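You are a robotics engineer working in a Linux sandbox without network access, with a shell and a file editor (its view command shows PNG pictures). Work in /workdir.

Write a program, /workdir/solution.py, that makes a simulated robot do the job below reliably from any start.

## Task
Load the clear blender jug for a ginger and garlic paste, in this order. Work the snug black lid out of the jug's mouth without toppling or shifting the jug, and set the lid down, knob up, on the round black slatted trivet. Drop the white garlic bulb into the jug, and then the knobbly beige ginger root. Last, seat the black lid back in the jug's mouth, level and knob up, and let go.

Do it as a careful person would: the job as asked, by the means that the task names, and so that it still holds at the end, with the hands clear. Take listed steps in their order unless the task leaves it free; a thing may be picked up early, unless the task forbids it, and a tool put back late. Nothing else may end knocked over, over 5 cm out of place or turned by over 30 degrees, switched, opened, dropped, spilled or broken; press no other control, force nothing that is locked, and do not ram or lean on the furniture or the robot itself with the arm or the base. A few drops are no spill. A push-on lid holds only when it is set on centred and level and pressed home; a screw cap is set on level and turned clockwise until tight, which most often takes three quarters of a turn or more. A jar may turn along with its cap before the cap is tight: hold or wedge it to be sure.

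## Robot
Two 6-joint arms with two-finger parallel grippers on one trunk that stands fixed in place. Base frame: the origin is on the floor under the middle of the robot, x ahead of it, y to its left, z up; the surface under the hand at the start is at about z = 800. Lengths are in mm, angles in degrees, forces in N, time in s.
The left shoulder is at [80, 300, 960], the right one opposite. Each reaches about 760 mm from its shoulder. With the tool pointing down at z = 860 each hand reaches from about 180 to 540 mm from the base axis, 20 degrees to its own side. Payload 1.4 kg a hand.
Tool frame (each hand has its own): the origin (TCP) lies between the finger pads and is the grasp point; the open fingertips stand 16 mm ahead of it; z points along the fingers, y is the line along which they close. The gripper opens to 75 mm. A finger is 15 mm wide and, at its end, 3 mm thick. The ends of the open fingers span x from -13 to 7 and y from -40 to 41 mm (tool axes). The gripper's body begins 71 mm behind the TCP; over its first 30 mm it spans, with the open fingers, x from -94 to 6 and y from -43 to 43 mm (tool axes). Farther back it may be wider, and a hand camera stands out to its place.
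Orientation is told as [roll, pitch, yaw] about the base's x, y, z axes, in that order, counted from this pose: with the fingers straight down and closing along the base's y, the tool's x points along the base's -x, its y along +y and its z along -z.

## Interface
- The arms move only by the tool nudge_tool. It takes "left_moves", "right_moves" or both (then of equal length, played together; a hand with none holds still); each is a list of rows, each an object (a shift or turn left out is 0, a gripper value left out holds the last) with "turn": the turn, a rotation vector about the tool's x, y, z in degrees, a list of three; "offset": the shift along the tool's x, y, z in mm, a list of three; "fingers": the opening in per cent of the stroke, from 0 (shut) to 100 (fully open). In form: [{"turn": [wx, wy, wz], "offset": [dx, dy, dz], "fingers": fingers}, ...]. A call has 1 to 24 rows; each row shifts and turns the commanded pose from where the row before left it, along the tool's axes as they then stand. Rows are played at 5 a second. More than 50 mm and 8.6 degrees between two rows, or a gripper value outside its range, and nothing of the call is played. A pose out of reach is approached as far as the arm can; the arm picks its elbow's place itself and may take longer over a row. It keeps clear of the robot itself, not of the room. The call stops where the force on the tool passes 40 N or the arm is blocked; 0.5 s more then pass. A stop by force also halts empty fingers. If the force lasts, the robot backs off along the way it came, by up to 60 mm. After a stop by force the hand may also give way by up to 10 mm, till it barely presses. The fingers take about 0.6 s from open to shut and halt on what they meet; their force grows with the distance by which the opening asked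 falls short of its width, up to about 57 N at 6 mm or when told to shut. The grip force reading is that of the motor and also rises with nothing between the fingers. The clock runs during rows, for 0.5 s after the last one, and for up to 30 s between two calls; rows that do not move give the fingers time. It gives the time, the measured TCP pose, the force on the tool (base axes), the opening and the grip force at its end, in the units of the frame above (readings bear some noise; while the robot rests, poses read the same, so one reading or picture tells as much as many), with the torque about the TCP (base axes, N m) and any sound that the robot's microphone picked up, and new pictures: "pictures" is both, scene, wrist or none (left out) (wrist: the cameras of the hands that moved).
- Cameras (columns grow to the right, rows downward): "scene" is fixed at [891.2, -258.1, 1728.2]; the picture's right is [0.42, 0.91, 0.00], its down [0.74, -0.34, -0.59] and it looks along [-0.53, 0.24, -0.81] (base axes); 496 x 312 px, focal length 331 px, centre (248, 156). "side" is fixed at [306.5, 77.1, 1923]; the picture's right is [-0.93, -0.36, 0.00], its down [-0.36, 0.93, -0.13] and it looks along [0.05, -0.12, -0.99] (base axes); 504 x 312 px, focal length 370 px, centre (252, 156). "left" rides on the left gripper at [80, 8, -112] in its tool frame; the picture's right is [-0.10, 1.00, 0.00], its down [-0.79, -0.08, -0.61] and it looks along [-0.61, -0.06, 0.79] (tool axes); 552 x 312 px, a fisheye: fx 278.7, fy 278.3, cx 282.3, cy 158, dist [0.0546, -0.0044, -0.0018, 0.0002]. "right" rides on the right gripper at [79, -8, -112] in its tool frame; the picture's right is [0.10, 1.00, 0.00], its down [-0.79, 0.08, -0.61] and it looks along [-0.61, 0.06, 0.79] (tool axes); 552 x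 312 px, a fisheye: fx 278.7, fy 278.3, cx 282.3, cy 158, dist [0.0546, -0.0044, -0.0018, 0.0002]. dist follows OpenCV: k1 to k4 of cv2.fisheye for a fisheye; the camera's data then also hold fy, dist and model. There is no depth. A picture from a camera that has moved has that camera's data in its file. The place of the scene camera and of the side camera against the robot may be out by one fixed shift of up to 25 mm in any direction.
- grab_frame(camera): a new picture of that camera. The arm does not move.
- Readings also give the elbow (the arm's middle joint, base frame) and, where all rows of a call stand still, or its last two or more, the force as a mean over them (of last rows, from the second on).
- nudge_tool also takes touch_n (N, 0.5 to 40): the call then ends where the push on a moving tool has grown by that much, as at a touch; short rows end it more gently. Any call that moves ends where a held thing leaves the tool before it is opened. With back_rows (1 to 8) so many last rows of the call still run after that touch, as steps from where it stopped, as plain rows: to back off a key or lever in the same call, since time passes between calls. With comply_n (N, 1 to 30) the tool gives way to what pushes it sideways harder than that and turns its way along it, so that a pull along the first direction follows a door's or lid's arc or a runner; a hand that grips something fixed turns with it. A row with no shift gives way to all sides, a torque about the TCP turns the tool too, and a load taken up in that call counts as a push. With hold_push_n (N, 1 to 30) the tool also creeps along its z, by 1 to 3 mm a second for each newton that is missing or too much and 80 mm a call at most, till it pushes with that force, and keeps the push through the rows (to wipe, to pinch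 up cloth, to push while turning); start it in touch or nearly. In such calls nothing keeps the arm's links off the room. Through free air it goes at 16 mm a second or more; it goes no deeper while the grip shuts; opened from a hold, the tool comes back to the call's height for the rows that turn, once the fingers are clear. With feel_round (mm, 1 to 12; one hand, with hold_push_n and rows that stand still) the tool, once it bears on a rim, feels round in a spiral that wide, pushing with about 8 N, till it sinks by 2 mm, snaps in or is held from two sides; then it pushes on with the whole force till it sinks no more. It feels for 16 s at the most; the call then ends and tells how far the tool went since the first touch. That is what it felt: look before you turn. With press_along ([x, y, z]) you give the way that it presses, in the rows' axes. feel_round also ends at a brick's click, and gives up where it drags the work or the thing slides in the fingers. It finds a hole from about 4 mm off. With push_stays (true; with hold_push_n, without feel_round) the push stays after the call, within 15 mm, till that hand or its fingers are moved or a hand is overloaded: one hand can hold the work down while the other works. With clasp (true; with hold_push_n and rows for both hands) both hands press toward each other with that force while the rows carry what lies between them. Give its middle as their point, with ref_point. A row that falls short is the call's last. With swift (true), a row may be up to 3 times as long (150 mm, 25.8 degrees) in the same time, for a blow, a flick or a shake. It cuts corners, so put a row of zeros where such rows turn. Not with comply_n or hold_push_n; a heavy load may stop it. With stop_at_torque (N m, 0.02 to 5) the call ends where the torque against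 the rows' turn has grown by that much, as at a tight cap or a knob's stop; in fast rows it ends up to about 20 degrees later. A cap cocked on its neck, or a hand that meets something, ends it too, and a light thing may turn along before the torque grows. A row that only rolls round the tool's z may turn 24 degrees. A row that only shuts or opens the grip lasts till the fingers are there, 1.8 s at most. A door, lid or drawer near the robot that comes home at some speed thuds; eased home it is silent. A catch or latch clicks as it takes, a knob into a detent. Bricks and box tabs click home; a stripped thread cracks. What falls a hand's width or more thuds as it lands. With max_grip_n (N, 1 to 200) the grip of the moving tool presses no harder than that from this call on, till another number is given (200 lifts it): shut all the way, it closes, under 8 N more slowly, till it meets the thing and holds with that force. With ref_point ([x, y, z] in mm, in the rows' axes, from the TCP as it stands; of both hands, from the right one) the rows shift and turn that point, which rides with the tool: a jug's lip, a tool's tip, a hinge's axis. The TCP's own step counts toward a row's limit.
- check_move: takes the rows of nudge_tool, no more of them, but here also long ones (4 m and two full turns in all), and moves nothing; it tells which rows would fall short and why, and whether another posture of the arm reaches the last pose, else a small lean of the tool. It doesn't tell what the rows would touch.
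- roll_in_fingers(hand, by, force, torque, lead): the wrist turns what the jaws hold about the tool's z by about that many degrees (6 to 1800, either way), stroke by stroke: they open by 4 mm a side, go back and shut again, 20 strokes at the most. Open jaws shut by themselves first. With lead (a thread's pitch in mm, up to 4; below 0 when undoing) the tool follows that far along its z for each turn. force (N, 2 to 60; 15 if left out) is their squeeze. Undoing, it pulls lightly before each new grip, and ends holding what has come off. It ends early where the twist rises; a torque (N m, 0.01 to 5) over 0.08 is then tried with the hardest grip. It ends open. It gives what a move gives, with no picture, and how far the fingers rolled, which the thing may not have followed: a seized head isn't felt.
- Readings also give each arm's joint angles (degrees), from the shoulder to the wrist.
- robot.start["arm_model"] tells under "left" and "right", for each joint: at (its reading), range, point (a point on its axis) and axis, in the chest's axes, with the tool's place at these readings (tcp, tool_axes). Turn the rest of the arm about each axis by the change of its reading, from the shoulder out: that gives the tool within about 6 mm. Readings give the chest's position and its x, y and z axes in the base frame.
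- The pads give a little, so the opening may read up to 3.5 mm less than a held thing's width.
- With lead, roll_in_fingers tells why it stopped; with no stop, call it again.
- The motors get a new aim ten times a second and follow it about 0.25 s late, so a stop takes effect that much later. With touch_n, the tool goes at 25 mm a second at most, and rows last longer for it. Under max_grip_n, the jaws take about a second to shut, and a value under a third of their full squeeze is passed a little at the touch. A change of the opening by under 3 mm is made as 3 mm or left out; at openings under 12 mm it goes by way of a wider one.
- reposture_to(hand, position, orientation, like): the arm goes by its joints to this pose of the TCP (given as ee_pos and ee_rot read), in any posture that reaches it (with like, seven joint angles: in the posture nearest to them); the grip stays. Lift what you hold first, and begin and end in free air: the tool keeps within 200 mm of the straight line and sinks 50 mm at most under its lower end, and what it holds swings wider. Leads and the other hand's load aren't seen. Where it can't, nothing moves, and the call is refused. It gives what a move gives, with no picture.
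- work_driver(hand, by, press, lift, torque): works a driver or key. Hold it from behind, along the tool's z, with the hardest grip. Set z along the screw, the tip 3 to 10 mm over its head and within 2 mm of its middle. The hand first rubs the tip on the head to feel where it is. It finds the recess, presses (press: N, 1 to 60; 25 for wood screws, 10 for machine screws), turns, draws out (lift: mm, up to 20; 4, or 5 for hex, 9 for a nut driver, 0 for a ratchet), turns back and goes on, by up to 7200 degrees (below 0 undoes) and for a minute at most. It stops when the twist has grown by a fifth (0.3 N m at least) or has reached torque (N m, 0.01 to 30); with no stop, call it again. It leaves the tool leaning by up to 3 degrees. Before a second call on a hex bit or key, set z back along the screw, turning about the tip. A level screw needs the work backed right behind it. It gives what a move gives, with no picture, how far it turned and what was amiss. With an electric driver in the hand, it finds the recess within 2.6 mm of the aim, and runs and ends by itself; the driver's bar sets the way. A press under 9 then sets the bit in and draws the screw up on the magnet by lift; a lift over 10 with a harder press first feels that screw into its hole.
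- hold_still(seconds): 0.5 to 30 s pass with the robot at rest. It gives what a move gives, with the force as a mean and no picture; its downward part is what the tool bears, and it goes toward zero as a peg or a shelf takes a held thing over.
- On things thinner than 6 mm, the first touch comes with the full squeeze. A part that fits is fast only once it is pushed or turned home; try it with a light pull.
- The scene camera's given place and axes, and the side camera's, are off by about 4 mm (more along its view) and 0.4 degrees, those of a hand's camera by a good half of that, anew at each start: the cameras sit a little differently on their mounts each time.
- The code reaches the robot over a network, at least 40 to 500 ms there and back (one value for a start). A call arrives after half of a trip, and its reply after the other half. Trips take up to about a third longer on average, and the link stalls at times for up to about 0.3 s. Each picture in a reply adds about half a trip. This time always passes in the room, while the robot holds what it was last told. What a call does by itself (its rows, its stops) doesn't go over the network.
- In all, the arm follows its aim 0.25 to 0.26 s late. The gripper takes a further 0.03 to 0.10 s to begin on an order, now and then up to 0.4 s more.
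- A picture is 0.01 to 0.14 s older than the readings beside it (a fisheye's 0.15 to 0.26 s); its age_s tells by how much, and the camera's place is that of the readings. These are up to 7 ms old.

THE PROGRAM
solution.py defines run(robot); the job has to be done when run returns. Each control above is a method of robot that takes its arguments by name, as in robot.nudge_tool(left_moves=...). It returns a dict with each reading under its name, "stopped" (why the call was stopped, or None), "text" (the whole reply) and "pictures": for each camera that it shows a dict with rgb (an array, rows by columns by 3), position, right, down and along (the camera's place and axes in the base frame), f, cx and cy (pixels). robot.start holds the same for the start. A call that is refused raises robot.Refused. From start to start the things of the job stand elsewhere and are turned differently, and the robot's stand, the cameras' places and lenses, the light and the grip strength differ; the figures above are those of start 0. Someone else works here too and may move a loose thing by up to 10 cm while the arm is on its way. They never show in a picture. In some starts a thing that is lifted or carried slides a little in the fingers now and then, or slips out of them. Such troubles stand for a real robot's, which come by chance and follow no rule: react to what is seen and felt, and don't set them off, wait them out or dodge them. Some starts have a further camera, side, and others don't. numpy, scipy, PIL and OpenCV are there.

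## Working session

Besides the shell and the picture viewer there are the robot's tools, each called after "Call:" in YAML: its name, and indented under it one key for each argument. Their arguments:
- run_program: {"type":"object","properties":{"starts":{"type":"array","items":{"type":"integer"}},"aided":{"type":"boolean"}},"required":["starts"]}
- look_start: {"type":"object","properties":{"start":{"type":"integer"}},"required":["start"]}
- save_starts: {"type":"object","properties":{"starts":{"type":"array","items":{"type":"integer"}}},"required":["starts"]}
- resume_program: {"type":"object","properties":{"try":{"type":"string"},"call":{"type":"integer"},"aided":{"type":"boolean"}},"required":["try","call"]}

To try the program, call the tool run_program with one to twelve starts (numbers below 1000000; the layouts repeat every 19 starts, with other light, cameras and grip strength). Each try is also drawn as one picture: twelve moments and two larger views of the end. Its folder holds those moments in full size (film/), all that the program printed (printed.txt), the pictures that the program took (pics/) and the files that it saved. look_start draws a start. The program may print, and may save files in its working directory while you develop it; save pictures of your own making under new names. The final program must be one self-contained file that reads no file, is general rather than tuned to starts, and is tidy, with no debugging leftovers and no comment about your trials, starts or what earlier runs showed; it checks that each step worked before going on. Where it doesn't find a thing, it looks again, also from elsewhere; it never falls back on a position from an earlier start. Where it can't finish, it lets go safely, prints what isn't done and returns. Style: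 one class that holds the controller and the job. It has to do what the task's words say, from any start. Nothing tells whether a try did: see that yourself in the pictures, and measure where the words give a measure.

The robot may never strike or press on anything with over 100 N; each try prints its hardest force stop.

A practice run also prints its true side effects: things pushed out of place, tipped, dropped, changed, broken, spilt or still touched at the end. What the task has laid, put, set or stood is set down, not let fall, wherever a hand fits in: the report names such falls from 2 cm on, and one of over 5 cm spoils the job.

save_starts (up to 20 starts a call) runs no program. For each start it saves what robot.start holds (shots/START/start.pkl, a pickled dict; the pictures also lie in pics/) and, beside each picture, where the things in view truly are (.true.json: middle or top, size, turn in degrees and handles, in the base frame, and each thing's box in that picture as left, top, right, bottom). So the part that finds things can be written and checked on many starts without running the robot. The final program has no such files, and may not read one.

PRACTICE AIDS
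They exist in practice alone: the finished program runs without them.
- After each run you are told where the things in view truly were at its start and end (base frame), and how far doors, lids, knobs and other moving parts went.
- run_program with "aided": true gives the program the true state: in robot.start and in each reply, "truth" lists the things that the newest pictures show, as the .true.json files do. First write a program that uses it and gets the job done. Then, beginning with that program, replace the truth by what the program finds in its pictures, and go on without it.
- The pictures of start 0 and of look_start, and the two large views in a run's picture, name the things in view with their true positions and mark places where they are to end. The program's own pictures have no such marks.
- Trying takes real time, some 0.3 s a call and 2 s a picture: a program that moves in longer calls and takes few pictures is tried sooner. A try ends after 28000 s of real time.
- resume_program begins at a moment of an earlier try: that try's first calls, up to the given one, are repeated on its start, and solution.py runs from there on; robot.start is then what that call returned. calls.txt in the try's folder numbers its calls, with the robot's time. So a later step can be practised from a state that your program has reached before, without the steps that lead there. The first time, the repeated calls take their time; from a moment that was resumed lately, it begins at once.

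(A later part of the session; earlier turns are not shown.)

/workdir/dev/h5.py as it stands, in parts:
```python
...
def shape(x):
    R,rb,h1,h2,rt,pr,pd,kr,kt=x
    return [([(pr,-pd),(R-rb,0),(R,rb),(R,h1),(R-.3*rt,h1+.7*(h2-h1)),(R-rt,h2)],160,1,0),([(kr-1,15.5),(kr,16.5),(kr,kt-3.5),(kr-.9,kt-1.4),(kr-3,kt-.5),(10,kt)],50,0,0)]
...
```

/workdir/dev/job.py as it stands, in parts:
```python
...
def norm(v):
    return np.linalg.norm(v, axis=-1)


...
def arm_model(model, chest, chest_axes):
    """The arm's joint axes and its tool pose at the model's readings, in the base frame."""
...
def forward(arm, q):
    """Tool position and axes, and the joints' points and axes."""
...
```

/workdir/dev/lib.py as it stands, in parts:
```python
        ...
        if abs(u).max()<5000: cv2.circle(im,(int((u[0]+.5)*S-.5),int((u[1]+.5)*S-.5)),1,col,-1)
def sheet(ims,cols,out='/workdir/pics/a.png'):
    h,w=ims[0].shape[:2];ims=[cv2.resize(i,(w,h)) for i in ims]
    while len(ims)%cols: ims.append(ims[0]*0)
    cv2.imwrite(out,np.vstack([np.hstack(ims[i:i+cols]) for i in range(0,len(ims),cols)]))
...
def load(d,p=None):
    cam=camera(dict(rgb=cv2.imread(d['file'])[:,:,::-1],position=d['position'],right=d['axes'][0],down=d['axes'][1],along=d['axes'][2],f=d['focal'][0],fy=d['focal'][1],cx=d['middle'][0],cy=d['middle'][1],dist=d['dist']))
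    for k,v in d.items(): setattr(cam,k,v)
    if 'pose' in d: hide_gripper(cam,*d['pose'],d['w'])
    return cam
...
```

```bash
cat /tmp/h6.txt | cut -c5- | grep -vE "z ?8[0-9][0-9]" | sed 's/  */ /g'
```

```text
start0 46 t50 z1004 sc 0.58 dc [ 1.8 0.4 -1.4] dax [-0.3 0.1 0.4] lean 0.7/0 1.40s
start0 148 t50 z1032 sc 0.55 dc [-1.3 0.5 3.1] dax [-0.4 -1.1 0.5] lean 0.6/2 0.56s
start14 45 t64 z1004 sc 0.67 dc [ 1.8 -1. -2. ] dax [ 0.1 0.5 -0.2] lean 0.5/0 1.28s
start14 141 t66 z1030 sc 0.66 dc [-0.7 -0. 3.6] dax [-0.2 -0.6 0.4] lean 0.7/1 0.53s
start18 48 t52 z1004 sc 0.57 dc [ 2.5 -1.2 0.8] dax [ 0.5 0.5 -0.6] lean 0.8/0 1.01s
start18 162 t52 z1030 sc 0.54 dc [-0.7 0.3 4.1] dax [ 0. -0.9 -0. ] lean 1.5/0 0.68s
start3 46 t48 z1004 sc 0.63 dc [ 0.3 0.6 -0.3] dax [-0.4 -0. 0.4] lean 0.7/0 1.20s
start3 135 t48 z1031 sc 0.62 dc [-0.3 0.4 0.5] dax [-0.2 -0.1 0.2] lean 0.6/1 1.77s
start5 48 t58 z1004 sc 0.59 dc [ 0.5 -0.1 1.4] dax [-0.2 -0.1 0.4] lean 0.3/0 1.31s
start5 147 t58 z1031 sc 0.64 dc [ 0.8 -0.1 1. ] dax [-0.1 0.3 0.1] lean 0.9/1 1.68s
start9 47 t42 z1004 sc 0.60 dc [-1.4 0.1 1.4] dax [ 0.1 -0.7 -0.1] lean 0.9/0 1.00s
start9 148 t42 z1029 sc 0.65 dc [-2. 0.7 2.6] dax [-0.4 -0.8 0.4] lean 1.1/2 0.68s
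start0 44 t50 z1004 sc 0.58 dc [ 2.2 0.5 -2.2] dax [-0.4 0.2 0.5] lean 0.6/0 1.33s
start0 138 t50 z1031 sc 0.54 dc [-2.1 0.6 3.9] dax [-0.3 -1. 0.3] lean 0.2/1 1.75s
start5 48 t58 z1004 sc 0.61 dc [ 1.4 -0.2 -0.3] dax [-0.1 0.5 0.2] lean 0.2/0 1.31s
start5 162 t58 z1030 sc 0.49 dc [ 1.6 -1.9 5.5] dax [ 0.5 -0.8 -0.8] lean 1.3/1 0.55s
start9 46 t42 z1004 sc 0.60 dc [-1.2 -0.2 2. ] dax [-0. -2.2 0. ] lean 2.4/0 0.87s
start9 194 t42 z1031 sc 0.64 dc [-3.2 0.3 4.6] dax [-0. -1.6 0. ] lean 0.8/2 1.67s
start9 223 t48 z1004 sc 0.59 dc [ 2.9 0.6 -2.8] dax [ 0. -0.9 -0. ] lean 1.0/0 0.64s
start9 233 t48 z1029 sc 0.62 dc [ 2.5 0.4 -2.5] dax [ 0. -1. -0.] lean 1.2/2 0.80s
start10 44 t40 z1004 sc 0.61 dc [0.1 0.1 0.5] dax [-0.1 -0.4 0.1] lean 0.8/0 1.36s
start10 126 t40 z1022 sc 0.60 dc [-3.9 -0.2 4.8] dax [-0.2 -1. 0.2] lean 13.1/11 0.61s
start10 130 t40 z1005 sc 0.63 dc [-2.6 0.3 3.6] dax [-0.4 -0.6 0.3] lean 0.1/1 1.78s
start10 132 t40 z1005 sc 0.65 dc [-2.9 0.4 3.6] dax [-0.4 -0.7 0.3] lean 0.2/1 1.49s
start11 46 t52 z1004 sc 0.58 dc [ 1.7 -0.5 -1.6] dax [-0.1 -0.5 0.1] lean 1.0/0 0.61s
start11 129 t52 z1025 sc 0.61 dc [ 0.1 -0. -0.1] dax [-0.3 -0.5 0.4] lean 0.4/1 1.69s
start11 136 t52 z1004 sc 0.62 dc [0.4 0.1 0.4] dax [-0.2 -0.7 0.3] lean 0.6/0 1.28s
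start11 138 t52 z1004 sc 0.60 dc [-0.1 0.1 0.1] dax [-0.3 -1.6 0.4] lean 0.4/0 1.12s
start12 46 t46 z1005 sc 0.56 dc [ 0.3 0.6 -0.9] dax [-0.3 0.8 0.3] lean 1.1/0 0.89s
start12 133 t46 z1024 sc 0.62 dc [-0.1 0.8 -0.4] dax [-0.6 0.6 0.7] lean 1.0/1 0.93s
start12 139 t46 z1005 sc 0.61 dc [ 0.1 0.9 -0.5] dax [-0.7 0.7 0.7] lean 0.3/1 0.84s
start12 141 t46 z1004 sc 0.59 dc [ 0.1 0.8 -0.3] dax [-0.6 0.7 0.7] lean 0.8/0 0.60s
start13 45 t56 z1004 sc 0.53 dc [ 1.2 0.5 -2.1] dax [-0.1 -0. 0.1] lean 0.2/0 1.63s
start13 128 t56 z1025 sc 0.53 dc [-1.3 0.4 1.6] dax [-0.3 -0.9 0.4] lean 0.3/1 0.81s
start13 135 t56 z1005 sc 0.57 dc [-0.6 0.6 1.2] dax [-0.4 -0.8 0.5] lean 0.1/1 1.01s
start13 137 t56 z1004 sc 0.54 dc [-1.1 0.9 1.9] dax [-0.3 -1.9 0.5] lean 0.6/0 0.95s
start15 49 t40 z1004 sc 0.60 dc [1.2 0.1 0.7] dax [-0. 0.3 0. ] lean 0.2/0 1.63s
start15 156 t40 z1026 sc 0.56 dc [-2.1 0.9 1.9] dax [-0.5 -0.7 0.5] lean 14.4/13 0.47s
start15 160 t40 z1005 sc 0.61 dc [-1.3 0.2 2.7] dax [-0.1 -0.6 0.1] lean 0.3/1 0.31s
start15 162 t40 z1005 sc 0.59 dc [-1.5 0.2 2.3] dax [ 0. -0.7 -0. ] lean 0.3/1 0.26s
start16 46 t58 z1004 sc 0.59 dc [ 1.7 0.8 -2. ] dax [-0. -0.1 0. ] lean 0.4/0 1.32s
start16 157 t58 z1023 sc 0.56 dc [2.7 0.4 1.4] dax [-0.1 -0.6 0.2] lean 0.8/1 0.85s
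start16 164 t58 z1016 sc 0.46 dc [ 0.9 -1.3 4.2] dax [-0.2 0. 0.4] lean 5.6/6 0.80s
start16 166 t58 z1025 sc 0.61 dc [2.1 0.3 2.5] dax [-0.1 -0.8 0.1] lean 4.8/4 0.38s
start16 173 t58 z1015 sc 0.48 dc [ 1.2 -0.7 3.4] dax [-0.2 -0.3 0.3] lean 5.6/5 0.26s
start16 175 t58 z1028 sc 0.61 dc [2.3 0.6 2.2] dax [-0. -0.9 0.1] lean 5.1/4 0.26s
start16 182 t58 z1015 sc 0.59 dc [2.5 0.4 2. ] dax [-0. -0.7 0. ] lean 6.4/6 0.26s
start16 184 t58 z1030 sc 0.62 dc [2. 0.4 2.3] dax [ 0. -0.7 -0. ] lean 5.0/4 0.27s
start16 188 t58 z1012 sc 0.60 dc [2.2 0.1 2.1] dax [-0. -0.9 0.1] lean 5.2/4 0.30s
start16 190 t58 z1029 sc 0.62 dc [2.2 0.3 2.3] dax [-0.1 -0.9 0.1] lean 4.4/4 0.26s
start16 197 t58 z1008 sc 0.59 dc [2.5 0.3 2.1] dax [ 0. -0.7 -0. ] lean 4.3/3 0.27s
start16 199 t58 z1006 sc 0.59 dc [2.9 0.6 1.4] dax [-0. 0.6 0. ] lean 2.1/2 0.26s
start17 48 t52 z1004 sc 0.51 dc [ 1.3 0.6 -0.2] dax [-0.2 -0.4 0.2] lean 0.7/0 0.58s
start17 171 t52 z1024 sc 0.57 dc [ 1.6 -0.9 3.4] dax [ 0.3 1.3 -0.4] lean 2.1/1 0.81s
start17 178 t52 z1006 sc 0.55 dc [ 0.6 -1. 2.7] dax [ 0.2 -0.3 -0.3] lean 1.7/1 1.03s
start17 180 t52 z1005 sc 0.50 dc [ 0.3 -1.2 4.2] dax [ 0.3 -0.8 -0.4] lean 1.0/1 0.78s
start4 46 t46 z1004 sc 0.55 dc [ 2.2 0.3 -1.7] dax [-0.3 0.3 0.3] lean 0.7/0 1.58s
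```

```bash
cd /workdir/dev; sed -i 's/Pool(8)/Pool(2)/' h6.py; cat > h7.py <<'E'
import sys,re,numpy as np
def rd(f):
    o={}
    for l in open(f):
        m=re.match(r'(\S+ +\d+) t\d+ z *(\d+) sc (\S+) dc \[(.*?)\] dax \[(.*?)\]',l)
        if m:o[m[1]]=(int(m[2]),float(m[3]),np.array(m[4].split(),float),np.array(m[5].split(),float))
    return o
A,B=rd('/tmp/h6.txt'),rd(sys.argv[1])
for hi in (0,1):
    r=[(B[k][1],np.linalg.norm(A[k][2]-B[k][2]),np.linalg.norm(A[k][3]-B[k][3])) for k in B if (B[k][0]>900)==hi]
    r=np.array(r);good=(r[:,1]<3)&(r[:,2]<2.5)
    print('jug' if hi else 'trivet',len(r),'good',good.sum(),'good scores',np.round(np.percentile(r[good,0],[0,10,50]),2),'bad',np.round(r[~good],2).tolist())
E
for p in "(10,3,3)" "(-15,-4,4)" "(0,6,-5)"; do PERT="$p" OMP_NUM_THREADS=1 python h6.py 013 > /tmp/h6b.txt; echo $p; python h7.py /tmp/h6b.txt; done
```

```text
(10,3,3)
trivet 25 good 11 good scores [0.36 0.37 0.44] bad [[0.4, 3.74, 14.72], [0.33, 2.4, 15.47], [0.25, 0.79, 4.0], [0.29, 3.67, 3.99], [0.37, 6.51, 6.02], [0.34, 14.39, 11.3], [0.36, 2.82, 14.61], [0.38, 3.15, 15.24], [0.33, 5.3, 1.11], [0.37, 3.99, 1.52], [0.38, 7.4, 10.72], [0.25, 4.45, 9.7], [0.28, 4.28, 9.7], [0.27, 7.41, 6.84]]
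jug 37 good 26 good scores [0.41 0.45 0.52] bad [[0.47, 4.56, 1.77], [0.47, 5.2, 9.7], [0.45, 3.93, 8.2], [0.45, 5.47, 10.01], [0.42, 5.51, 10.39], [0.46, 7.37, 8.03], [0.41, 7.03, 4.01], [0.39, 3.65, 2.35], [0.52, 4.01, 8.8], [0.5, 3.03, 2.24], [0.43, 2.98, 7.21]]
(-15,-4,4)
trivet 25 good 13 good scores [0.24 0.26 0.35] bad [[0.2, 3.52, 14.25], [0.25, 6.29, 8.52], [0.18, 6.52, 4.23], [0.22, 1.42, 4.91], [0.25, 10.98, 13.72], [0.24, 5.08, 1.45], [0.31, 4.22, 4.25], [0.3, 2.18, 3.42], [0.26, 12.05, 14.71], [0.26, 11.77, 5.6], [0.22, 5.75, 5.63], [0.27, 1.22, 3.9]]
jug 37 good 32 good scores [0.37 0.41 0.47] bad [[0.36, 8.53, 3.83], [0.37, 5.5, 2.59], [0.4, 4.45, 1.7], [0.36, 9.42, 10.3], [0.4, 4.75, 1.22]]
(0,6,-5)
trivet 25 good 11 good scores [0.3  0.42 0.48] bad [[0.34, 3.7, 14.73], [0.37, 8.34, 5.48], [0.33, 4.53, 1.3], [0.34, 6.27, 1.0], [0.42, 6.02, 0.4], [0.36, 4.44, 1.95], [0.33, 9.05, 0.88], [0.32, 7.19, 1.42], [0.32, 8.19, 1.63], [0.45, 7.87, 2.36], [0.41, 3.99, 1.52], [0.38, 11.07, 1.23], [0.31, 11.77, 0.64], [0.36, 5.97, 0.88]]
jug 37 good 33 good scores [0.45 0.49 0.56] bad [[0.42, 7.21, 7.9], [0.42, 8.15, 8.26], [0.41, 4.66, 2.86], [0.51, 3.19, 2.15]]
```

```bash
cd /workdir/dev; sed -n 79,84p ../runs/013_start17/calls.txt | cut -c1-300; cat > m1.py <<'E'
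from lib import *
D=pickle.load(open(f'/workdir/runs/{sys.argv[1]}/log.pkl','rb'))
for m in D['moves']:
    if int(sys.argv[2])<=m['n']<=int(sys.argv[3]):
        arm=arm_model(D['model'][m['hand']],np.array([0,0,960.]),np.eye(3))
        p,R,piv,_=forward(arm,m['q'])
        print(m['n'],'want',m['want'],'cmd-want',m['cmd']-m['want'],'q-cmd',m['q']-m['cmd'],m['F'],m['Tq'])
        print('   tcp',p,'camcube',p+R@[125,0,-179],'piv',piv[:4].round().tolist())
print(arm.limits)
E
python m1.py 013_start17 79 83; python m1.py 013_start17 92 96
```

```text
79 128.1 s nudge_tool
80 130.0 s nudge_tool
81 131.5 s nudge_tool
82 133.0 s nudge_tool
83 134.5 s nudge_tool
84 138.0 s nudge_tool
79 want [ 22.8  10.2 121.8  25.   89.   -2.9] cmd-want [-0.1  0.5  0.6 -0.3 -0.2 -0.2] q-cmd [ 0.2 -0.6 -0.3  0.3  0.4  0.2] [0.5, 0.2, 2.1] [-0.06, 0.03, -0.03]
   tcp [ 373.9 -167.2  861.3] camcube [ 207.6 -247.3  977.9] piv [[60.0, -300.0, 919.0], [78.0, -292.0, 960.0], [121.0, -274.0, 1220.0], [326.0, -188.0, 1100.0]]
80 want [ 22.8  16.  124.2  16.7  89.   -2.9] cmd-want [-0.2  0.6  0.6 -0.3 -0.4 -0.2] q-cmd [ 0.1 -2.2 -0.7 -1.   0.5  0.2] [-2.3, -0.2, 4.4] [0.01, -0.14, -0.01]
   tcp [ 391.1 -160.8  836.8] camcube [ 218.7 -243.1  942.5] piv [[60.0, -300.0, 919.0], [78.0, -292.0, 960.0], [139.0, -267.0, 1216.0], [330.0, -187.0, 1072.0]]
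81 want [ 22.8  16.  124.2  16.7  89.   -2.9] cmd-want [ 0.1  1.   0.7  0.6 -0.5 -0.2] q-cmd [-0.2 -2.5 -0.6 -2.6  0.   0. ] [-5.0, -1.9, 5.2] [0.08, -0.3, -0.05]
   tcp [ 391.5 -159.3  835.6] camcube [ 219.5 -243.6  940.4] piv [[60.0, -300.0, 919.0], [78.0, -292.0, 960.0], [140.0, -267.0, 1216.0], [330.0, -187.0, 1070.0]]
82 want [ 22.8  16.  124.2  16.7  89.   -2.9] cmd-want [ 0.2  1.1 -0.   0.6  0.2  0.2] q-cmd [-0.1 -2.3 -0.1 -2.6 -0.2 -0. ] [-5.6, -3.5, 4.9] [0.08, -0.25, -0.02]
   tcp [ 392.9 -158.7  835.9] camcube [ 220.  -241.6  940.3] piv [[60.0, -300.0, 919.0], [78.0, -292.0, 960.0], [140.0, -266.0, 1215.0], [331.0, -186.0, 1071.0]]
83 want [ 22.8  16.  124.2  16.7  89.   -2.9] cmd-want [ 0.1  1.1  0.4  0.6  0.1 -0.1] q-cmd [ 0.  -2.4 -0.5 -2.7  0.1  0.2] [-3.6, -1.8, 4.3] [0.12, -0.27, -0.02]
   tcp [ 393.3 -158.9  835.8] camcube [ 220.1 -241.6  939.9] piv [[60.0, -300.0, 919.0], [78.0, -292.0, 960.0], [140.0, -266.0, 1215.0], [331.0, -186.0, 1070.0]]
[[-148.  -88.    2.  -88.    2. -118.]
 [ 173.  118.  175.   88.  178.  118.]]
92 want [ 16.8  15.9 114.   37.9  88.1  38.9] cmd-want [-0.1  0.6 -1.1 -0.3  0.2 -0.2] q-cmd [-0.2 -5.5  7.7 -7.5 -0.9  0.1] [-1.3, 1.1, 0.8] [0.03, 0.04, -0.02]
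   tcp [ 372.6 -170.8  864.1] camcube [ 208.8 -146.1 1006.3] piv [[60.0, -300.0, 919.0], [79.0, -294.0, 960.0], [127.0, -280.0, 1219.0], [341.0, -216.0, 1102.0]]
93 want [ 16.8  15.9 113.9  37.8  88.1  38.9] cmd-want [ 0.2  0.7 -0.7  0.4  0.6  0.1] q-cmd [-0.5 -5.4  7.7 -7.9 -0.9 -0.3] [-3.9, -1.3, 0.0] [0.04, -0.02, 0.02]
   tcp [ 369.2 -172.6  860.6] camcube [ 207.3 -146.7 1004.7] piv [[60.0, -300.0, 919.0], [79.0, -294.0, 960.0], [129.0, -280.0, 1219.0], [341.0, -216.0, 1099.0]]
94 want [ 16.8  15.9 113.9  37.8  88.1  38.9] cmd-want [ 0.4  0.7 -0.7  0.4  0.6  0.3] q-cmd [-0.5 -5.5  7.8 -7.9 -0.6 -0.3] [-2.0, -0.8, -1.1] [0.02, -0.01, 0.03]
   tcp [ 368.7 -172.1  860.7] camcube [ 206.5 -145.4 1004.4] piv [[60.0, -300.0, 919.0], [79.0, -294.0, 960.0], [128.0, -279.0, 1219.0], [340.0, -215.0, 1099.0]]
95 want [ 16.8  15.9 113.9  37.8  88.1  38.9] cmd-want [ 0.4  0.7 -0.7  0.4  0.6  0.3] q-cmd [-0.3 -5.5  8.  -7.9 -0.5 -0.3] [-6.4, -1.8, -0.7] [-0.01, -0.06, -0.01]
   tcp [ 367.6 -172.   859.9] camcube [ 205.5 -145.3 1003.7] piv [[60.0, -300.0, 919.0], [79.0, -294.0, 960.0], [128.0, -279.0, 1219.0], [340.0, -215.0, 1098.0]]
96 want [ 16.9  20.7 117.1  29.8  88.1  39. ] cmd-want [ 0.2  0.6 -0.8 -0.3  0.1  0.3] q-cmd [-0.2 -4.9  6.7 -7.2 -0.1 -0.2] [-3.6, -1.4, 2.7] [-0.04, 0.0, 0.01]
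   tcp [ 378.1 -168.8  828.8] camcube [ 214.1 -142.4  970.5] piv [[60.0, -300.0, 919.0], [79.0, -294.0, 960.0], [150.0, -273.0, 1213.0], [347.0, -213.0, 1067.0]]
[[-148.  -88.    2.  -88.    2. -118.]
 [ 173.  118.  175.   88.  178.  118.]]
```

```bash
cd /workdir/dev; cat > m2.py <<'E'
from lib import *
import matplotlib;matplotlib.use('Agg')
import matplotlib.pyplot as plt
G=[];B=[]
for f in sorted(glob.glob('/workdir/runs/01[0-9]*/log.pkl')):
  D=pickle.load(open(f,'rb'))
  for m in D['moves']:
    arm=arm_model(D['model'][m['hand']],np.array([0,0,960.]),np.eye(3));s=1 if m['hand']=='left' else -1
    p,R,piv,_=forward(arm,m['q']);pc,Rc=forward(arm,m['cmd'])[:2]
    c=(p+R@[125,0,-179])*[1,s,1];cc=(pc+Rc@[125,0,-179])*[1,s,1]
    dev=abs(m['q']-m['cmd']).max()
    if dev>1.8 and m['synced']: B.append(np.r_[c,cc]);print(f.split('/')[-2],m['n'],m['hand'][0],'cube',c,'cmd',cc,'dq',m['q']-m['cmd'],'q',m['q'])
    else: G.append(c)
G=np.array(G);B=np.array(B)
fig,ax=plt.subplots(1,2,figsize=(12,5))
for a,(i,j) in zip(ax,((0,1),(0,2))):
    a.plot(G[:,i],G[:,j],'g.',ms=3);a.plot(B[:,i],B[:,j],'rx');a.plot(B[:,i+3],B[:,j+3],'b+');a.set_xlim(60,330);a.grid()
plt.savefig('/workdir/pics/a.png')
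E
python m2.py | cut -c1-210 | tail -40
```

```text
Traceback (most recent call last):
  File "/workdir/dev/m2.py", line 2, in <module>
    import matplotlib;matplotlib.use('Agg')
    ^^^^^^^^^^^^^^^^^
ModuleNotFoundError: No module named 'matplotlib'
```

```bash
cd /workdir/dev; python - <<'E'
s=open('m2.py').read()
s=s.replace("import matplotlib;matplotlib.use('Agg')\nimport matplotlib.pyplot as plt\n","")
s=s[:s.index('fig,ax')]+"""
print('good, nearest');
for c in G[np.argsort(G[:,0])][:400:12]: print(c,end=' ')
"""
open('m2.py','w').write(s)
E
python m2.py | cut -c1-1500 | tail -40 | sed 's/  */ /g'
```

```text
013_start17 99 r cube [214.4 143.2 970.8] cmd [228.7 136.5 980.3] dq [-0.4 -4.9 6.4 -7.7 -0.4 -0.4] q [ 16.8 16.5 122.8 22.5 87.9 38.9]
013_start17 101 r cube [ 186.5 151.7 1029.1] cmd [ 207.8 145.5 1047.2] dq [-0.1 -5.8 8.7 -7.5 -0.1 0.2] q [ 16.6 1.2 123.4 31.9 88. 39. ]
013_start17 102 r cube [ 286.3 191.3 1143.9] cmd [ 318.4 177. 1151. ] dq [ 0.5 -14. 19.9 -10.8 0.6 -0.3] q [26.7 13.4 68.2 49.2 89.7 -1.5]
013_start17 104 r cube [ 285.8 191.3 1107.5] cmd [ 314.1 181.4 1110.7] dq [ 0.7 -10.5 12.7 -7.2 0.8 0.2] q [26.7 7.7 82.7 35.8 89.8 -1.5]
013_start17 105 r cube [ 285.2 191.6 1108.9] cmd [ 313.9 182.1 1115.9] dq [ 0.7 -11.1 14.1 -8.5 1. 0.3] q [26.8 7. 83. 35.2 90. -1.6]
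013_start17 106 r cube [ 285.8 192.6 1107.7] cmd [ 314. 182.3 1116. ] dq [ 0.6 -11.2 14.5 -8.9 0.9 0.1] q [26.7 6.9 83.4 34.8 89.9 -1.8]
013_start17 107 r cube [ 286.3 192.5 1108.7] cmd [ 313.4 181.2 1115.9] dq [ 0.6 -11.1 14.1 -8.7 0.9 -0.3] q [26.6 7. 83. 35. 89.8 -1.8]
013_start17 108 r cube [ 265.9 202.6 1040.7] cmd [ 287.3 193.4 1048.4] dq [ 0.5 -8.2 9.4 -5.9 0.6 -0.3] q [ 26.6 -3.1 108.2 14.5 90. -1.8]
013_start17 110 r cube [ 216.4 224.7 1074.6] cmd [ 238. 215.4 1094. ] dq [ 0.7 -9. 10.8 -6.7 0.8 -0.3] q [ 27.4 -18.3 112.2 19.8 90.6 -1.7]
013_start17 111 r cube [ 161.1 252.1 1130.6] cmd [ 191.7 240.7 1152. ] dq [ 0.9 -10.4 11.7 -7.1 0.8 0.4] q [ 26.6 -10.1 101.5 55.6 89.2 -0.8]
013_start17 113 r cube [ 91.4 346.4 1167.2] cmd [ 124.2 334.4 1197.1] dq [-8.3 -8.4 11.1 -5.7 -7.6 -5.2] q [-30.5 -20.4 99.8 68.5 80.4 -7.6]
013_start17 117 r cube [ 97. 346.8 1166.8] cmd [ 129.3 333.6 1196.3] dq [-8. -8.3 11. -6. -7.5 -5.2] q [-29.9 -19.1 99.7 68.3 81.4 -7. ]
013_start17 120 r cube [ 319.8 355. 1105.9] cmd [ 347.5 345.5 1114.2] dq [ -2. -10.7 16.2 -10.7 -3.5 -1.1] q [-10.3 30.6 65.7 64.5 85.6 -2.2]
013_start17 122 r cube [ 511.2 258.7 1090.7] cmd [ 537.8 251.5 1076. ] dq [ -1.4 -10. 16.2 -11. -3.7 -1.5] q [-15.4 46.1 56.6 64.9 85.2 72.9]
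013_start17 124 r cube [ 444.2 215.7 1041.4] cmd [ 463.6 208.1 1033.6] dq [ -1.6 -9.3 14.6 -10.1 -3.1 -0. ] q [-7.4 41.7 64. 57.9 98.6 51.7]
013_start17 127 r cube [437.6 213.6 994. ] cmd [452.7 206.5 981.2] dq [-1.3 -6.8 8.7 -7.3 -3.1 -0.4] q [-7.1 39.1 77.6 41.9 98.8 51.4]
013_start17 128 r cube [437.5 213.6 996.1] cmd [455.5 206. 986.8] dq [-1.4 -7.4 10.4 -8.7 -3.2 -0.6] q [-7.2 38.4 78.1 41.2 98.8 51.6]
013_start17 129 r cube [439.3 212.1 994.1] cmd [455.8 205.8 987. ] dq [-1.2 -7. 10.3 -8.7 -2.8 -0.3] q [-7. 38.7 77.9 41.2 99.2 52. ]
013_start17 130 r cube [438. 212.9 994.7] cmd [454.2 206.8 986.7] dq [-1.3 -7.1 10.4 -8.6 -3. 0.1] q [-7.1 38.6 78. 41.2 99. 51.7]
013_start17 131 r cube [444.2 216.2 959.1] cmd [457.8 211.4 950.3] dq [-1.1 -6.2 9. -7.9 -3. 0.1] q [-7.3 42.7 79.4 36. 98.9 51.1]
013_start17 132 r cube [444.2 216.1 957.3] cmd [459.1 211. 949.4] dq [-1.1 -6.3 9.5 -8.4 -3.1 -0.2] q [-7.3 42.7 79.8 35.3 98.8 51.2]
013_start17 133 r cube [445.6 216.1 958.5] cmd [459.2 210.9 949.4] dq [-1.1 -6. 8.8 -7.7 -3.1 -0.1] q [-7.3 43. 79.2 36. 98.8 51.4]
013_start17 134 r cube [445.5 216.9 958.5] cmd [458.4 211.4 949.3] dq [-1.2 -6. 8.8 -7.8 -3.2 0.1] q [-7.4 43.1 79.1 35.9 98.6 51.2]
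013_start17 136 r cube [ 417.6 212.7 1021.4] cmd [ 438.8 205.9 1027.4] dq [-1.4 -5.9 11.2 -8.4 -2.7 -0.5] q [-7.5 30.5 84.6 38.2 97.1 51.9]
013_start17 137 r cube [ 285.5 190.6 1154.8] cmd [ 319.5 177.9 1161.9] dq [ 0.4 -15.9 23.8 -12.7 0.6 0.6] q [26.7 16.8 62.3 55.5 89.1 -1.1]
013_start17 139 r cube [ 258.9 199.6 1124.2] cmd [ 286.5 187. 1133.8] dq [ 0.5 -9.9 13. -6.7 0.3 -0.2] q [27.5 4.8 82.9 42.3 89.7 -1. ]
013_start17 140 r cube [ 259.5 199. 1123.3] cmd [ 290. 187.3 1133.5] dq [ 0.8 -11.2 14.5 -8. 0.9 -0.1] q [27.4 4.6 83.2 41.7 89.9 -0.7]
013_start17 141 r cube [ 260. 199.6 1123.2] cmd [ 290.6 188.3 1133.4] dq [ 0.7 -11.2 14.5 -8. 0.9 0.2] q [27.2 4.7 83.1 41.7 89.7 -0.7]
013_start17 142 r cube [ 259.5 200.5 1123.1] cmd [ 290.8 188.6 1133.4] dq [ 0.7 -11.3 14.7 -8. 0.9 0.2] q [27.2 4.5 83.3 41.7 89.7 -0.9]
013_start17 143 r cube [ 236.5 211. 1051.8] cmd [ 261.2 202.3 1062.6] dq [ 0.7 -8.4 9.6 -5.4 0.8 0.3] q [ 27.5 -6.3 109.3 21.6 90.1 -0.9]
013_start17 145 r cube [ 187.3 233. 1085.2] cmd [ 211.3 223. 1106.3] dq [ 0.8 -9.6 10.9 -6.2 0.9 -0. ] q [ 28.6 -21.1 111.9 27.7 91. -0.8]
013_start17 146 r cube [ 161.1 251.8 1130.7] cmd [ 192.3 242. 1151.8] dq [ 1. -10.3 11.6 -7. 0.9 0.9] q [ 26.8 -10.1 101.4 55.7 89.3 -0.8]
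013_start17 148 r cube [ 91.1 347.6 1167.3] cmd [ 124.6 335. 1197. ] dq [-8.4 -8.5 11.1 -5.6 -7.7 -5.4] q [-30.6 -20.3 99.7 68.5 80.3 -7.9]
013_start17 151 r cube [ 95.1 347.4 1167.7] cmd [ 129.9 333.9 1196.1] dq [-8.4 -8.6 10.9 -5.6 -8. -5.5] q [-30.3 -19.3 99.5 68.6 80.8 -7.3]
013_start17 172 l cube [ 338.1 62.3 1060.9] cmd [ 339.1 62.6 1067.1] dq [-0. 1.8 -0.9 1.8 0. 0.4] q [41.3 34.3 56.7 34.7 88.4 -1.5]
013_start17 179 l cube [ 335.3 62.4 1046.7] cmd [ 328.6 71.6 1035.1] dq [ 0. -1.8 -1.4 -3.5 -0.5 0.8] q [41.3 33.1 62. 31. 88. -0.9]
013_start17 187 r cube [ 95.9 346.9 1166.4] cmd [ 130.2 334. 1196.1] dq [-8.4 -8.8 11.2 -6. -7.9 -5.3] q [-30.2 -19.4 99.8 68.2 80.9 -7. ]
013_start4 49 l cube [ 365.5 160.5 1116. ] cmd [ 367.7 159.1 1117.3] dq [ 0.1 -1.1 2.3 -0.9 -0. -0.3] q [25.3 35.9 42.3 53.5 89. -1.4]
good, nearest
[ 113.8 335.4 1206.1] [ 119.8 319. 1205.3] [ 120.8 329.2 1203.7] [ 121.9 319.5 1203. ] [ 122.2 334.8 1196.6] [ 122.8 319.5 1205.5] [ 123.2 330.9 1198.3] [ 123.8 329.8 1200.8] [ 124.4 324.9 1202.8] [ 124.7 331.2 1198.8] [ 125.1 324.9 1196.1] [ 125.4 326.8 1201.8] [ 125.8 329.2 1198.4] [ 126.1 334.5 1196.2] [ 126.7 328.7 1198.6] [ 127.6 330.7 1196.8] [ 128.4 328.4 1195.9] [ 130.1 313.5 1205.7] [ 158. 254. 1201.8] [ 167.3 288. 1109.7] [ 173.2 217.4 1155.5] [179.9 311.8 912.3] [ 184.2 223.2 1192.3] [ 192.3 220.4 1156.6] [ 197.4 216.1 1183.7] [ 200.9 260.4 1153.3] [ 204.6 184.9 1124.8] [208.6 273.6 940.2] [212.3 269.5 883.5] [ 213.8 272.1 1126.5] [ 215. 267.2 1105.7] [ 215.5 266.9 1106. ] [ 216. 266.6 1105.3] [ 216.6 158.7 1182.7] 
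```

```bash
cd /workdir/dev; awk '$1>=92 && $1<=112' ../runs/013_start17/log.txt | cut -c1-150;  python m2.py | sed 's/  */ /g' | grep -v -E "start17 (9[4-9]|1[0-5][0-9]) " | cut -c1-170 | head -40
```

```text
 92 152.1   glide r [ 365.8 -177.6  860.6] miss [0.5 0.3 1.6] F [-1.3, 1.1, 0.8] 
 93 153.8   glide r [ 365.8 -177.6  860.6] miss [-3.  -1.5 -1.7] F [-3.9, -1.3, 0.0] 
 94 155.3   glide r [ 365.8 -177.6  860.6] miss [-3.5 -1.1 -1.6] F [-2.0, -0.8, -1.1] 
 95 156.8   glide r [ 365.8 -177.6  860.6] miss [-4.6 -1.  -2.4] F [-6.4, -1.8, -0.7] 
 96 158.7   glide r [ 368.8 -176.4  823.2] miss [2.6 0.8 3.3] F [-3.6, -1.4, 2.7] 
 97 160.6   glide r [ 368.8 -176.4  823.2] miss [2.3 0.4 3.4] F [-4.4, -1.7, 2.7] 
 98 162.7   glide r [ 368.8 -176.4  823.2] miss [2.4 0.5 3.2] F [-6.1, -1.7, 3.8] 
 99 164.6   glide r [ 368.8 -176.4  823.2] miss [2.4 0.7 3.1] F [-2.8, -1.8, 2.1] 
100 166.7   fingers 0 -> 43.5 28.7
101 169.0   glide r [ 362.7 -178.8  897.9] miss [-7.1 -2.8  0.7] F [-0.5, -0.6, -2.6] 
102 174.3   travel r [ 474.1 -100.  1107.2] tilt 46 
103 174.3   see jug scene sc 0.91 d 1125 raw-true [-1.1 -1.2 -1.8] lean 0.0 est-true [-2.9 -0.6 -0.5] handle -80(-80.0) 0.94/0.56 deficit 0.00 n 2
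103 174.3 confirm ['jug'] -> True 
103 174.3 recheck ['jug'] -> True 
104 176.3   glide r [ 498.1  -89.7 1079.1] miss [-23.6 -10.1   9.4] F [1.5, 0.3, 2.6] 
105 177.8   glide r [ 498.1  -89.7 1079.1] miss [-24.  -10.4  14.5] F [-3.7, -2.1, -4.4] 
106 179.3   glide r [ 498.1  -89.7 1079.1] miss [-23.7 -10.9  13.7] F [-4.6, -1.9, -3.9] 
107 180.8   glide r [ 498.1  -89.7 1079.1] miss [-23.1 -10.9  15.1] F [-3.9, -2.1, -4.8] 
107 180.8 carry_food ['right'] -> True 
108 183.1   glide r [ 475.  -100.6 1034.1] miss [-21.  -10.5  14.2] F [1.2, 1.5, 2.5] 
109 184.3 SOUND heard: thud
109 184.3   fingers 75 -> 74.7 0.1
110 186.6   glide r [ 427.5 -123.7 1097.2] miss [-24.7  -9.1   7.4] F [1.4, 0.3, -2.6] 
111 188.9   travel r [ 332.6 -167.6 1040.7] tilt 30 
010_start14 53 l cube [275.4 259.1 870.7] cmd [279. 259.9 867.8] dq [ 0.1 -0.4 -0.3 1.8 -0.3 0.3] q [ 8.8 9.2 137.7 -28.3 88.6 2.6]
010_start14 59 l cube [325.9 252.2 851.8] cmd [335.3 253.1 851.1] dq [ 0.4 -0.4 0.7 1.9 0.2 0.2] q [ 8.7 21.2 127. -30.1 89. 2.5]
010_start14 92 r cube [ 354.4 302.4 1117.2] cmd [ 358.4 300.1 1115.6] dq [-0.4 -1.6 2.2 -1.1 0.1 -0.2] q [-0.7 43.8 46. 78.5 88.7 0.5]
010_start14 118 r cube [399.7 339.1 976.4] cmd [398. 339.4 969.1] dq [-0.1 -0.1 -1.8 1.5 -0. 0.2] q [ -0.4 57.2 54.8 57.8 88.6 -12.3]
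010_start14 132 r cube [ 358.2 299.5 1117.5] cmd [ 352.9 300.4 1123.4] dq [ 0.2 1.8 -1.4 0.3 0.2 -0. ] q [-0.3 45.2 43.2 79.5 88.5 0.7]
010_start2 51 l cube [ 342.6 120.2 1114.5] cmd [ 343.9 116.4 1116.2] dq [-0.2 -1.2 2.6 -1. -0.3 -0.4] q [31.5 34.5 44.8 51.5 87.5 2.1]
010_start2 100 r cube [ 325.1 140.2 1065.8] cmd [ 326.7 140.9 1070.6] dq [ 0.1 1.7 -0.5 1.8 0. 0.4] q [30.7 24.8 71.9 36.7 91. 0.6]
010_start2 137 l cube [ 338.3 117.4 1071.8] cmd [ 330. 121.9 1065.7] dq [-0.1 -1.5 -1. -3.6 -0.3 0. ] q [31.9 30.6 61.7 40.2 88.1 2.9]
011_start0 53 l cube [217. 267.9 909.6] cmd [224.2 266.4 907.6] dq [-0.2 -0.1 0.3 2. -0.3 0. ] q [ 6.9 2.1 138.3 -6.8 87.6 4.6]
011_start0 55 l cube [216.8 268.6 898.9] cmd [218.5 269.2 894.1] dq [-0.1 -0.2 -0.7 2.1 -0.3 0.4] q [ 6.9 3.7 139.6 -9.8 87.6 4.4]
011_start0 98 r cube [395.5 293.6 982.8] cmd [397.8 290.4 968.8] dq [-0.6 -1.4 -0.3 2. 0.1 0.1] q [-1.1 58.9 53.8 60.3 66.2 6.6]
011_start0 99 r cube [395.2 293.9 982.7] cmd [395.4 290.9 966.7] dq [-0.6 -1.6 -1.2 1.9 0.3 0.2] q [-1.1 58.8 53.9 60.3 66.1 6.5]
011_start0 144 l cube [ 318.4 85.6 1092.1] cmd [ 317. 83.5 1095.6] dq [-0.3 1.6 -1. 1.9 -0.1 -0.2] q [37.4 36.2 49.2 51. 87.6 4.8]
011_start0 153 l cube [ 317.6 86.7 1070.2] cmd [ 310.3 90.7 1059.3] dq [-0.1 -2.4 -1.4 -3.6 -0. -0.2] q [37.3 33.8 58.3 44.2 87.5 4.9]
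011_start14 50 l cube [274.4 258.8 870.7] cmd [279.3 261.1 867.3] dq [ 0.4 -0.6 -0.2 2. 0.5 0.4] q [ 8.8 9. 137.9 -28.3 88.7 2.8]
011_start14 143 l cube [ 425.2 101.6 1011. ] cmd [ 428.3 98.8 1020.2] dq [-0.3 1.6 -0.2 2. -0.2 0.3] q [26.9 39.9 57.9 20.1 89.6 3.9]
011_start14 147 l cube [425.4 100.5 995.8] cmd [418.1 103. 999.6] dq [-0.2 0.3 0.2 -2.6 -0.1 0. ] q [27. 38.9 63. 15. 89.4 4.1]
011_start14 148 l cube [424.8 101.2 997.7] cmd [406.5 110.4 977.7] dq [-0. -2.7 -1.5 -5.7 -0.1 0.1] q [27. 39.6 61.4 16.9 89.5 4. ]
011_start18 168 l cube [ 338.4 78.5 1053.8] cmd [ 334.3 83.4 1056.7] dq [ 0.1 -0.2 0.5 -2.6 0.2 0.2] q [37.9 31.5 63. 31.9 89.1 1.4]
011_start18 169 l cube [ 338.3 78.3 1055.5] cmd [ 329.6 87.8 1042. ] dq [ 0.2 -3. -0.7 -5.4 0.1 0.4] q [38. 32.3 61.5 33.5 89.1 1.3]
011_start3 49 l cube [ 340.1 117.1 1110.8] cmd [ 343.3 115.1 1111.9] dq [ 0.1 -1.2 2.4 -0.7 0.1 -0.3] q [32. 34.8 45.5 51.7 89. 2.3]
011_start3 129 l cube [ 335.9 114. 1112.4] cmd [ 339.9 113.8 1114.3] dq [-0. -1.1 2.5 -0.7 0.4 0.6] q [32.6 34.8 45.2 52.5 90. 2.7]
011_start3 140 l cube [ 338. 115.5 1068.1] cmd [ 330.2 119.6 1062.5] dq [-0. -1.6 -0.7 -3.6 -0.2 -0.1] q [32.5 31.2 61.7 40.2 89.9 2.2]
011_start5 153 l cube [ 386.3 99.8 1024.7] cmd [ 381.7 102.9 1024.6] dq [-0. -0.7 0.6 -2.6 -0.3 0.1] q [32.6 36.5 61.2 26.8 89.2 -2.4]
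011_start5 154 l cube [ 386.3 101.1 1025.4] cmd [ 371.7 109.7 1014.3] dq [-0. -2.7 -0.4 -6.3 -0.4 -0.1] q [32.6 36.8 60.7 27.5 89.2 -2.7]
011_start9 49 l cube [ 331. 149.8 1132.2] cmd [ 333.1 148.8 1133.5] dq [-0. -0.9 1.9 -0.7 -0.2 0.1] q [27.7 32.7 45. 58.5 88.9 2.4]
011_start9 50 l cube [ 337. 148.2 1144.3] cmd [ 337.5 147.7 1146.2] dq [-0.1 -1.9 4.3 -2.2 -0. 0.1] q [27.8 42.6 25.8 71. 89.2 1.9]
011_start9 58 l cube [296.9 317.5 918.4] cmd [288.8 313.5 920.7] dq [-0.4 -0.3 -0.2 -2.6 -0.3 -0.5] q [ -5.7 19.4 116. 2.8 89.2 2.1]
011_start9 76 r cube [ 355.1 79.9 1096.4] cmd [ 356.9 75.3 1095.8] dq [-0.5 -1.2 2. -0.3 -0.2 0.1] q [36.8 38.7 40.8 45.5 90.7 -0.3]
011_start9 123 l cube [ 278.6 318.1 1130.8] cmd [ 283. 315.8 1132.8] dq [-0.3 -1.1 1.9 -1. -0.2 -0.5] q [-6.5 22.3 76.5 69. 89.4 2.3]
011_start9 142 l cube [ 327.3 149.7 1139.7] cmd [ 330.1 146. 1141.7] dq [-0.5 -1.9 4. -1.5 0.1 0.1] q [27.5 34.7 40.5 63.1 89. 3.3]
011_start9 145 l cube [ 328.7 147.7 1119.1] cmd [ 327.6 144.1 1127.1] dq [-0.5 0.3 2.3 -0.3 0. -0.3] q [27.8 32.4 49.7 56.9 89. 3.3]
011_start9 146 l cube [ 328.5 147.1 1119.2] cmd [ 328.5 143.1 1124.8] dq [-0.5 -0.3 2.4 -0.5 -0.1 -0.2] q [27.8 32.5 49.6 57. 89.1 3.5]
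011_start9 147 l cube [ 328.5 148.3 1120.5] cmd [ 329.3 143.8 1124.1] dq [-0.6 -0.5 2.2 -0.3 -0.3 -0.1] q [27.7 32.4 49.3 57.2 88.9 3.4]
011_start9 149 l cube [ 327.4 148.6 1119. ] cmd [ 329.2 144.5 1121. ] dq [-0.5 -1.1 2.5 -0.8 -0.4 0. ] q [27.7 32.5 49.9 57.6 89. 3.3]
011_start9 150 l cube [ 327.5 148.3 1117.6] cmd [ 330.3 144.1 1118.1] dq [-0.5 -1.3 2.4 -0.6 -0.4 0.1] q [27.8 32.9 50. 57.8 89.1 3.4]
011_start9 151 l cube [ 328.3 148.8 1116.2] cmd [ 330.6 144.4 1117.7] dq [-0.5 -1.2 2.5 -0.7 -0.3 -0.1] q [27.8 33. 50.1 57.7 89.1 3. ]
011_start9 152 l cube [ 328.7 148.7 1115.9] cmd [ 330.1 143.2 1117.4] dq [-0.5 -0.9 2.2 -0.4 -0.4 -0.4] q [27.7 33.3 49.8 58. 89. 3.1]
011_start9 153 l cube [ 325.7 149.4 1103.4] cmd [ 326.6 144.5 1103.9] dq [-0.5 -1.3 2. -1.1 -0.3 -0.5] q [27.8 29.3 58.2 51.1 89.1 3.2]
011_start9 154 l cube [ 326.7 148.6 1104.1] cmd [ 326.9 144.2 1099.8] dq [-0.4 -2.4 1.6 -2.2 0. -0.5] q [27.8 30.2 56.9 52.2 89.2 3.2]
```

```bash
cd /workdir; cat > solution.py <<'E'
def run(robot):
    print([l for l in robot.start['text'].split('\n') if not l.startswith(('left','chest','right_joint','right_elbow','truth'))])
    r=robot.grab_frame(camera='right');r=robot.grab_frame(camera='scene')
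    for i in range(2):
        r=robot.nudge_tool(right_moves=[{'offset':[0,0,0]}]);print(r['right_ee_pos'],r['right_ee_rot'],r['right_contact_force'])
    r=robot.nudge_tool(right_moves=[{'fingers':0}],max_grip_n=30)
    print([l for l in r['text'].split('\n') if not l.startswith(('left','chest','right_joint','right_elbow','truth'))])
    r=robot.grab_frame(camera='right')
E
```

```text
(no output)
```

Call:
resume_program:
  try: "runs/013_start17"
  call: 83

```text
start 17: the program ran to its end; ended at 141 s after 6 calls; force stops 0; side effects: garlic is still touched; mixer jug is still touched; picture: runs/014_start17/film.png
truly, at the start (base frame, mm): blender lid middle [502.0, -90.0, 1012.0], turned -80.0 degrees; trivet middle [436.0, 216.0, 809.0], turned -169.0 degrees; garlic bulb middle [381.0, -174.0, 821.0], turned 171.0 degrees; blender jug middle [506.0, -115.0, 903.0], turned -80.0 degrees; ginger root middle [571.0, -380.0, 815.0], turned 113.0 degrees; seed husk middle [504.0, 634.0, 808.0], turned 10.0 degrees; right burner knob middle [757.0, -344.0, 868.0], turned to 0.0 degrees (shut 0.0, open 180.0); sponge middle [660.0, -550.0, 816.0]; husk bowl middle [500.0, 650.0, 818.0], turned -90.0 degrees; seed husk middle [482.0, 656.0, 808.0], turned 80.0 degrees; seed husk middle [512.0, 664.0, 808.0], turned -70.0 degrees; jackfruit seed middle [678.0, 565.0, 811.0], turned -47.0 degrees; jackfruit seed middle [700.0, 573.0, 812.0], turned 0.0 degrees; jackfruit seed bowl middle [710.0, 595.0, 825.0], turned -90.0 degrees; chilli middle [830.0, 350.0, 816.0], turned -20.0 degrees
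truly, at the end (base frame, mm): blender lid middle [445.0, 217.0, 837.0], turned -51.0 degrees; trivet middle [436.0, 216.0, 809.0], turned -169.0 degrees; garlic bulb middle [372.0, -180.0, 821.0], turned -176.0 degrees; blender jug middle [508.0, -115.0, 903.0], turned -80.0 degrees; ginger root middle [571.0, -380.0, 815.0], turned 113.0 degrees; left burner knob middle [757.0, 0.0, 868.0], turned to 0.0 degrees (shut 0.0, open 180.0); right burner knob middle [757.0, -344.0, 868.0], turned to 0.0 degrees (shut 0.0, open 180.0); right vessel cupboard door middle [389.0, -24.0, 435.0], turned to 0.0 degrees (shut 0.0, open 108.0); seed husk middle [504.0, 634.0, 808.0], turned 10.0 degrees; seed husk middle [482.0, 656.0, 808.0], turned 80.0 degrees; husk bowl middle [500.0, 650.0, 818.0], turned -90.0 degrees; seed husk middle [512.0, 664.0, 808.0], turned -70.0 degrees; small steel bowl middle [821.0, -116.0, 933.0], turned -90.0 degrees
truly, parts that move: right burner knob turns from 0 (shut) to 180 (open) degrees: 0 at the start, 0 to 0 on the way, 0 at the end; left burner knob turns from 0 (shut) to 180 (open) degrees: 0 at the start, 0 to 0 on the way, 0 at the end; right vessel cupboard door turns from 0 (shut) to 108 (open) degrees: 0 at the start, 0 to 0 on the way, 0 at the end
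['time: 134.5', 'right_ee_pos: [393.2, -158.8, 835.9]', 'right_ee_rot: [-0.6, -26.6, 26.1]', 'right_contact_force: [-4.0, -2.8, 5.0]', 'right_wrist_torque: [0.13, -0.3, 0.0]', 'right_grip_width: 72.0', 'right_grip_force: 0.0', "right joints allow a turn about the tool's z of: [120.0, -120.0]", 'the right forearm leant on something, up to 9 N']
[393.2, -158.8, 835.9] [-0.6, -26.6, 26.1] [-3.7, -2.0, 3.6]
[393.2, -158.8, 835.9] [-0.6, -26.6, 26.1] [-4.5, -3.0, 4.6]
['time: 140.4', 'right_ee_pos: [393.0, -159.7, 835.7]', 'right_ee_rot: [-0.8, -26.4, 26.4]', 'right_contact_force: [-3.8, -1.8, 5.2]', 'right_mean force: [-4.21, -2.19, 4.57]', 'right_wrist_torque: [0.16, -0.29, 0.01]', 'right_grip_width: 0.0', 'right_grip_force: 0.0', "right joints allow a turn about the tool's z of: [120.0, -120.0]", 'the right forearm leant on something, up to 14 N']
```

```bash
cd /workdir; ls runs/014_start17 runs/014_start17/film runs/014_start17/pics; python - <<'E'
import cv2,glob,numpy as np
fs=sorted(glob.glob('/workdir/runs/014_start17/pics/*.png'));print(fs)
fs=[f for f in fs if 'scene' in f or 'right' in f][-3:]
ims=[cv2.imread(f) for f in fs]
print([i.shape for i in ims])
sc=[i for f,i in zip(fs,ims) if 'scene' in f][0];r=ims[-1]
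a=cv2.resize(sc,None,fx=2.6,fy=2.6,interpolation=cv2.INTER_CUBIC)
b=cv2.resize(r,(a.shape[1],int(r.shape[0]*a.shape[1]/r.shape[1])))
cv2.imwrite('/workdir/pics/a.png',(255*(a/255.)**.7).astype('uint8'))
E
```

```text
runs/014_start17:
calls.txt
film
film.png
pics
printed.txt
solution.py

runs/014_start17/film:
00_0s.png
01_11s.png
02_22s.png
03_36s.png
04_49s.png
05_61s.png
06_76s.png
07_91s.png
08_103s.png
09_115s.png
10_128s.png
11_141s.png

runs/014_start17/pics:
106_right.json
106_right.png
107_scene.json
107_scene.png
111_right.json
111_right.png
['/workdir/runs/014_start17/pics/106_right.png', '/workdir/runs/014_start17/pics/107_scene.png', '/workdir/runs/014_start17/pics/111_right.png']
[(312, 552, 3), (312, 496, 3), (312, 552, 3)]
```

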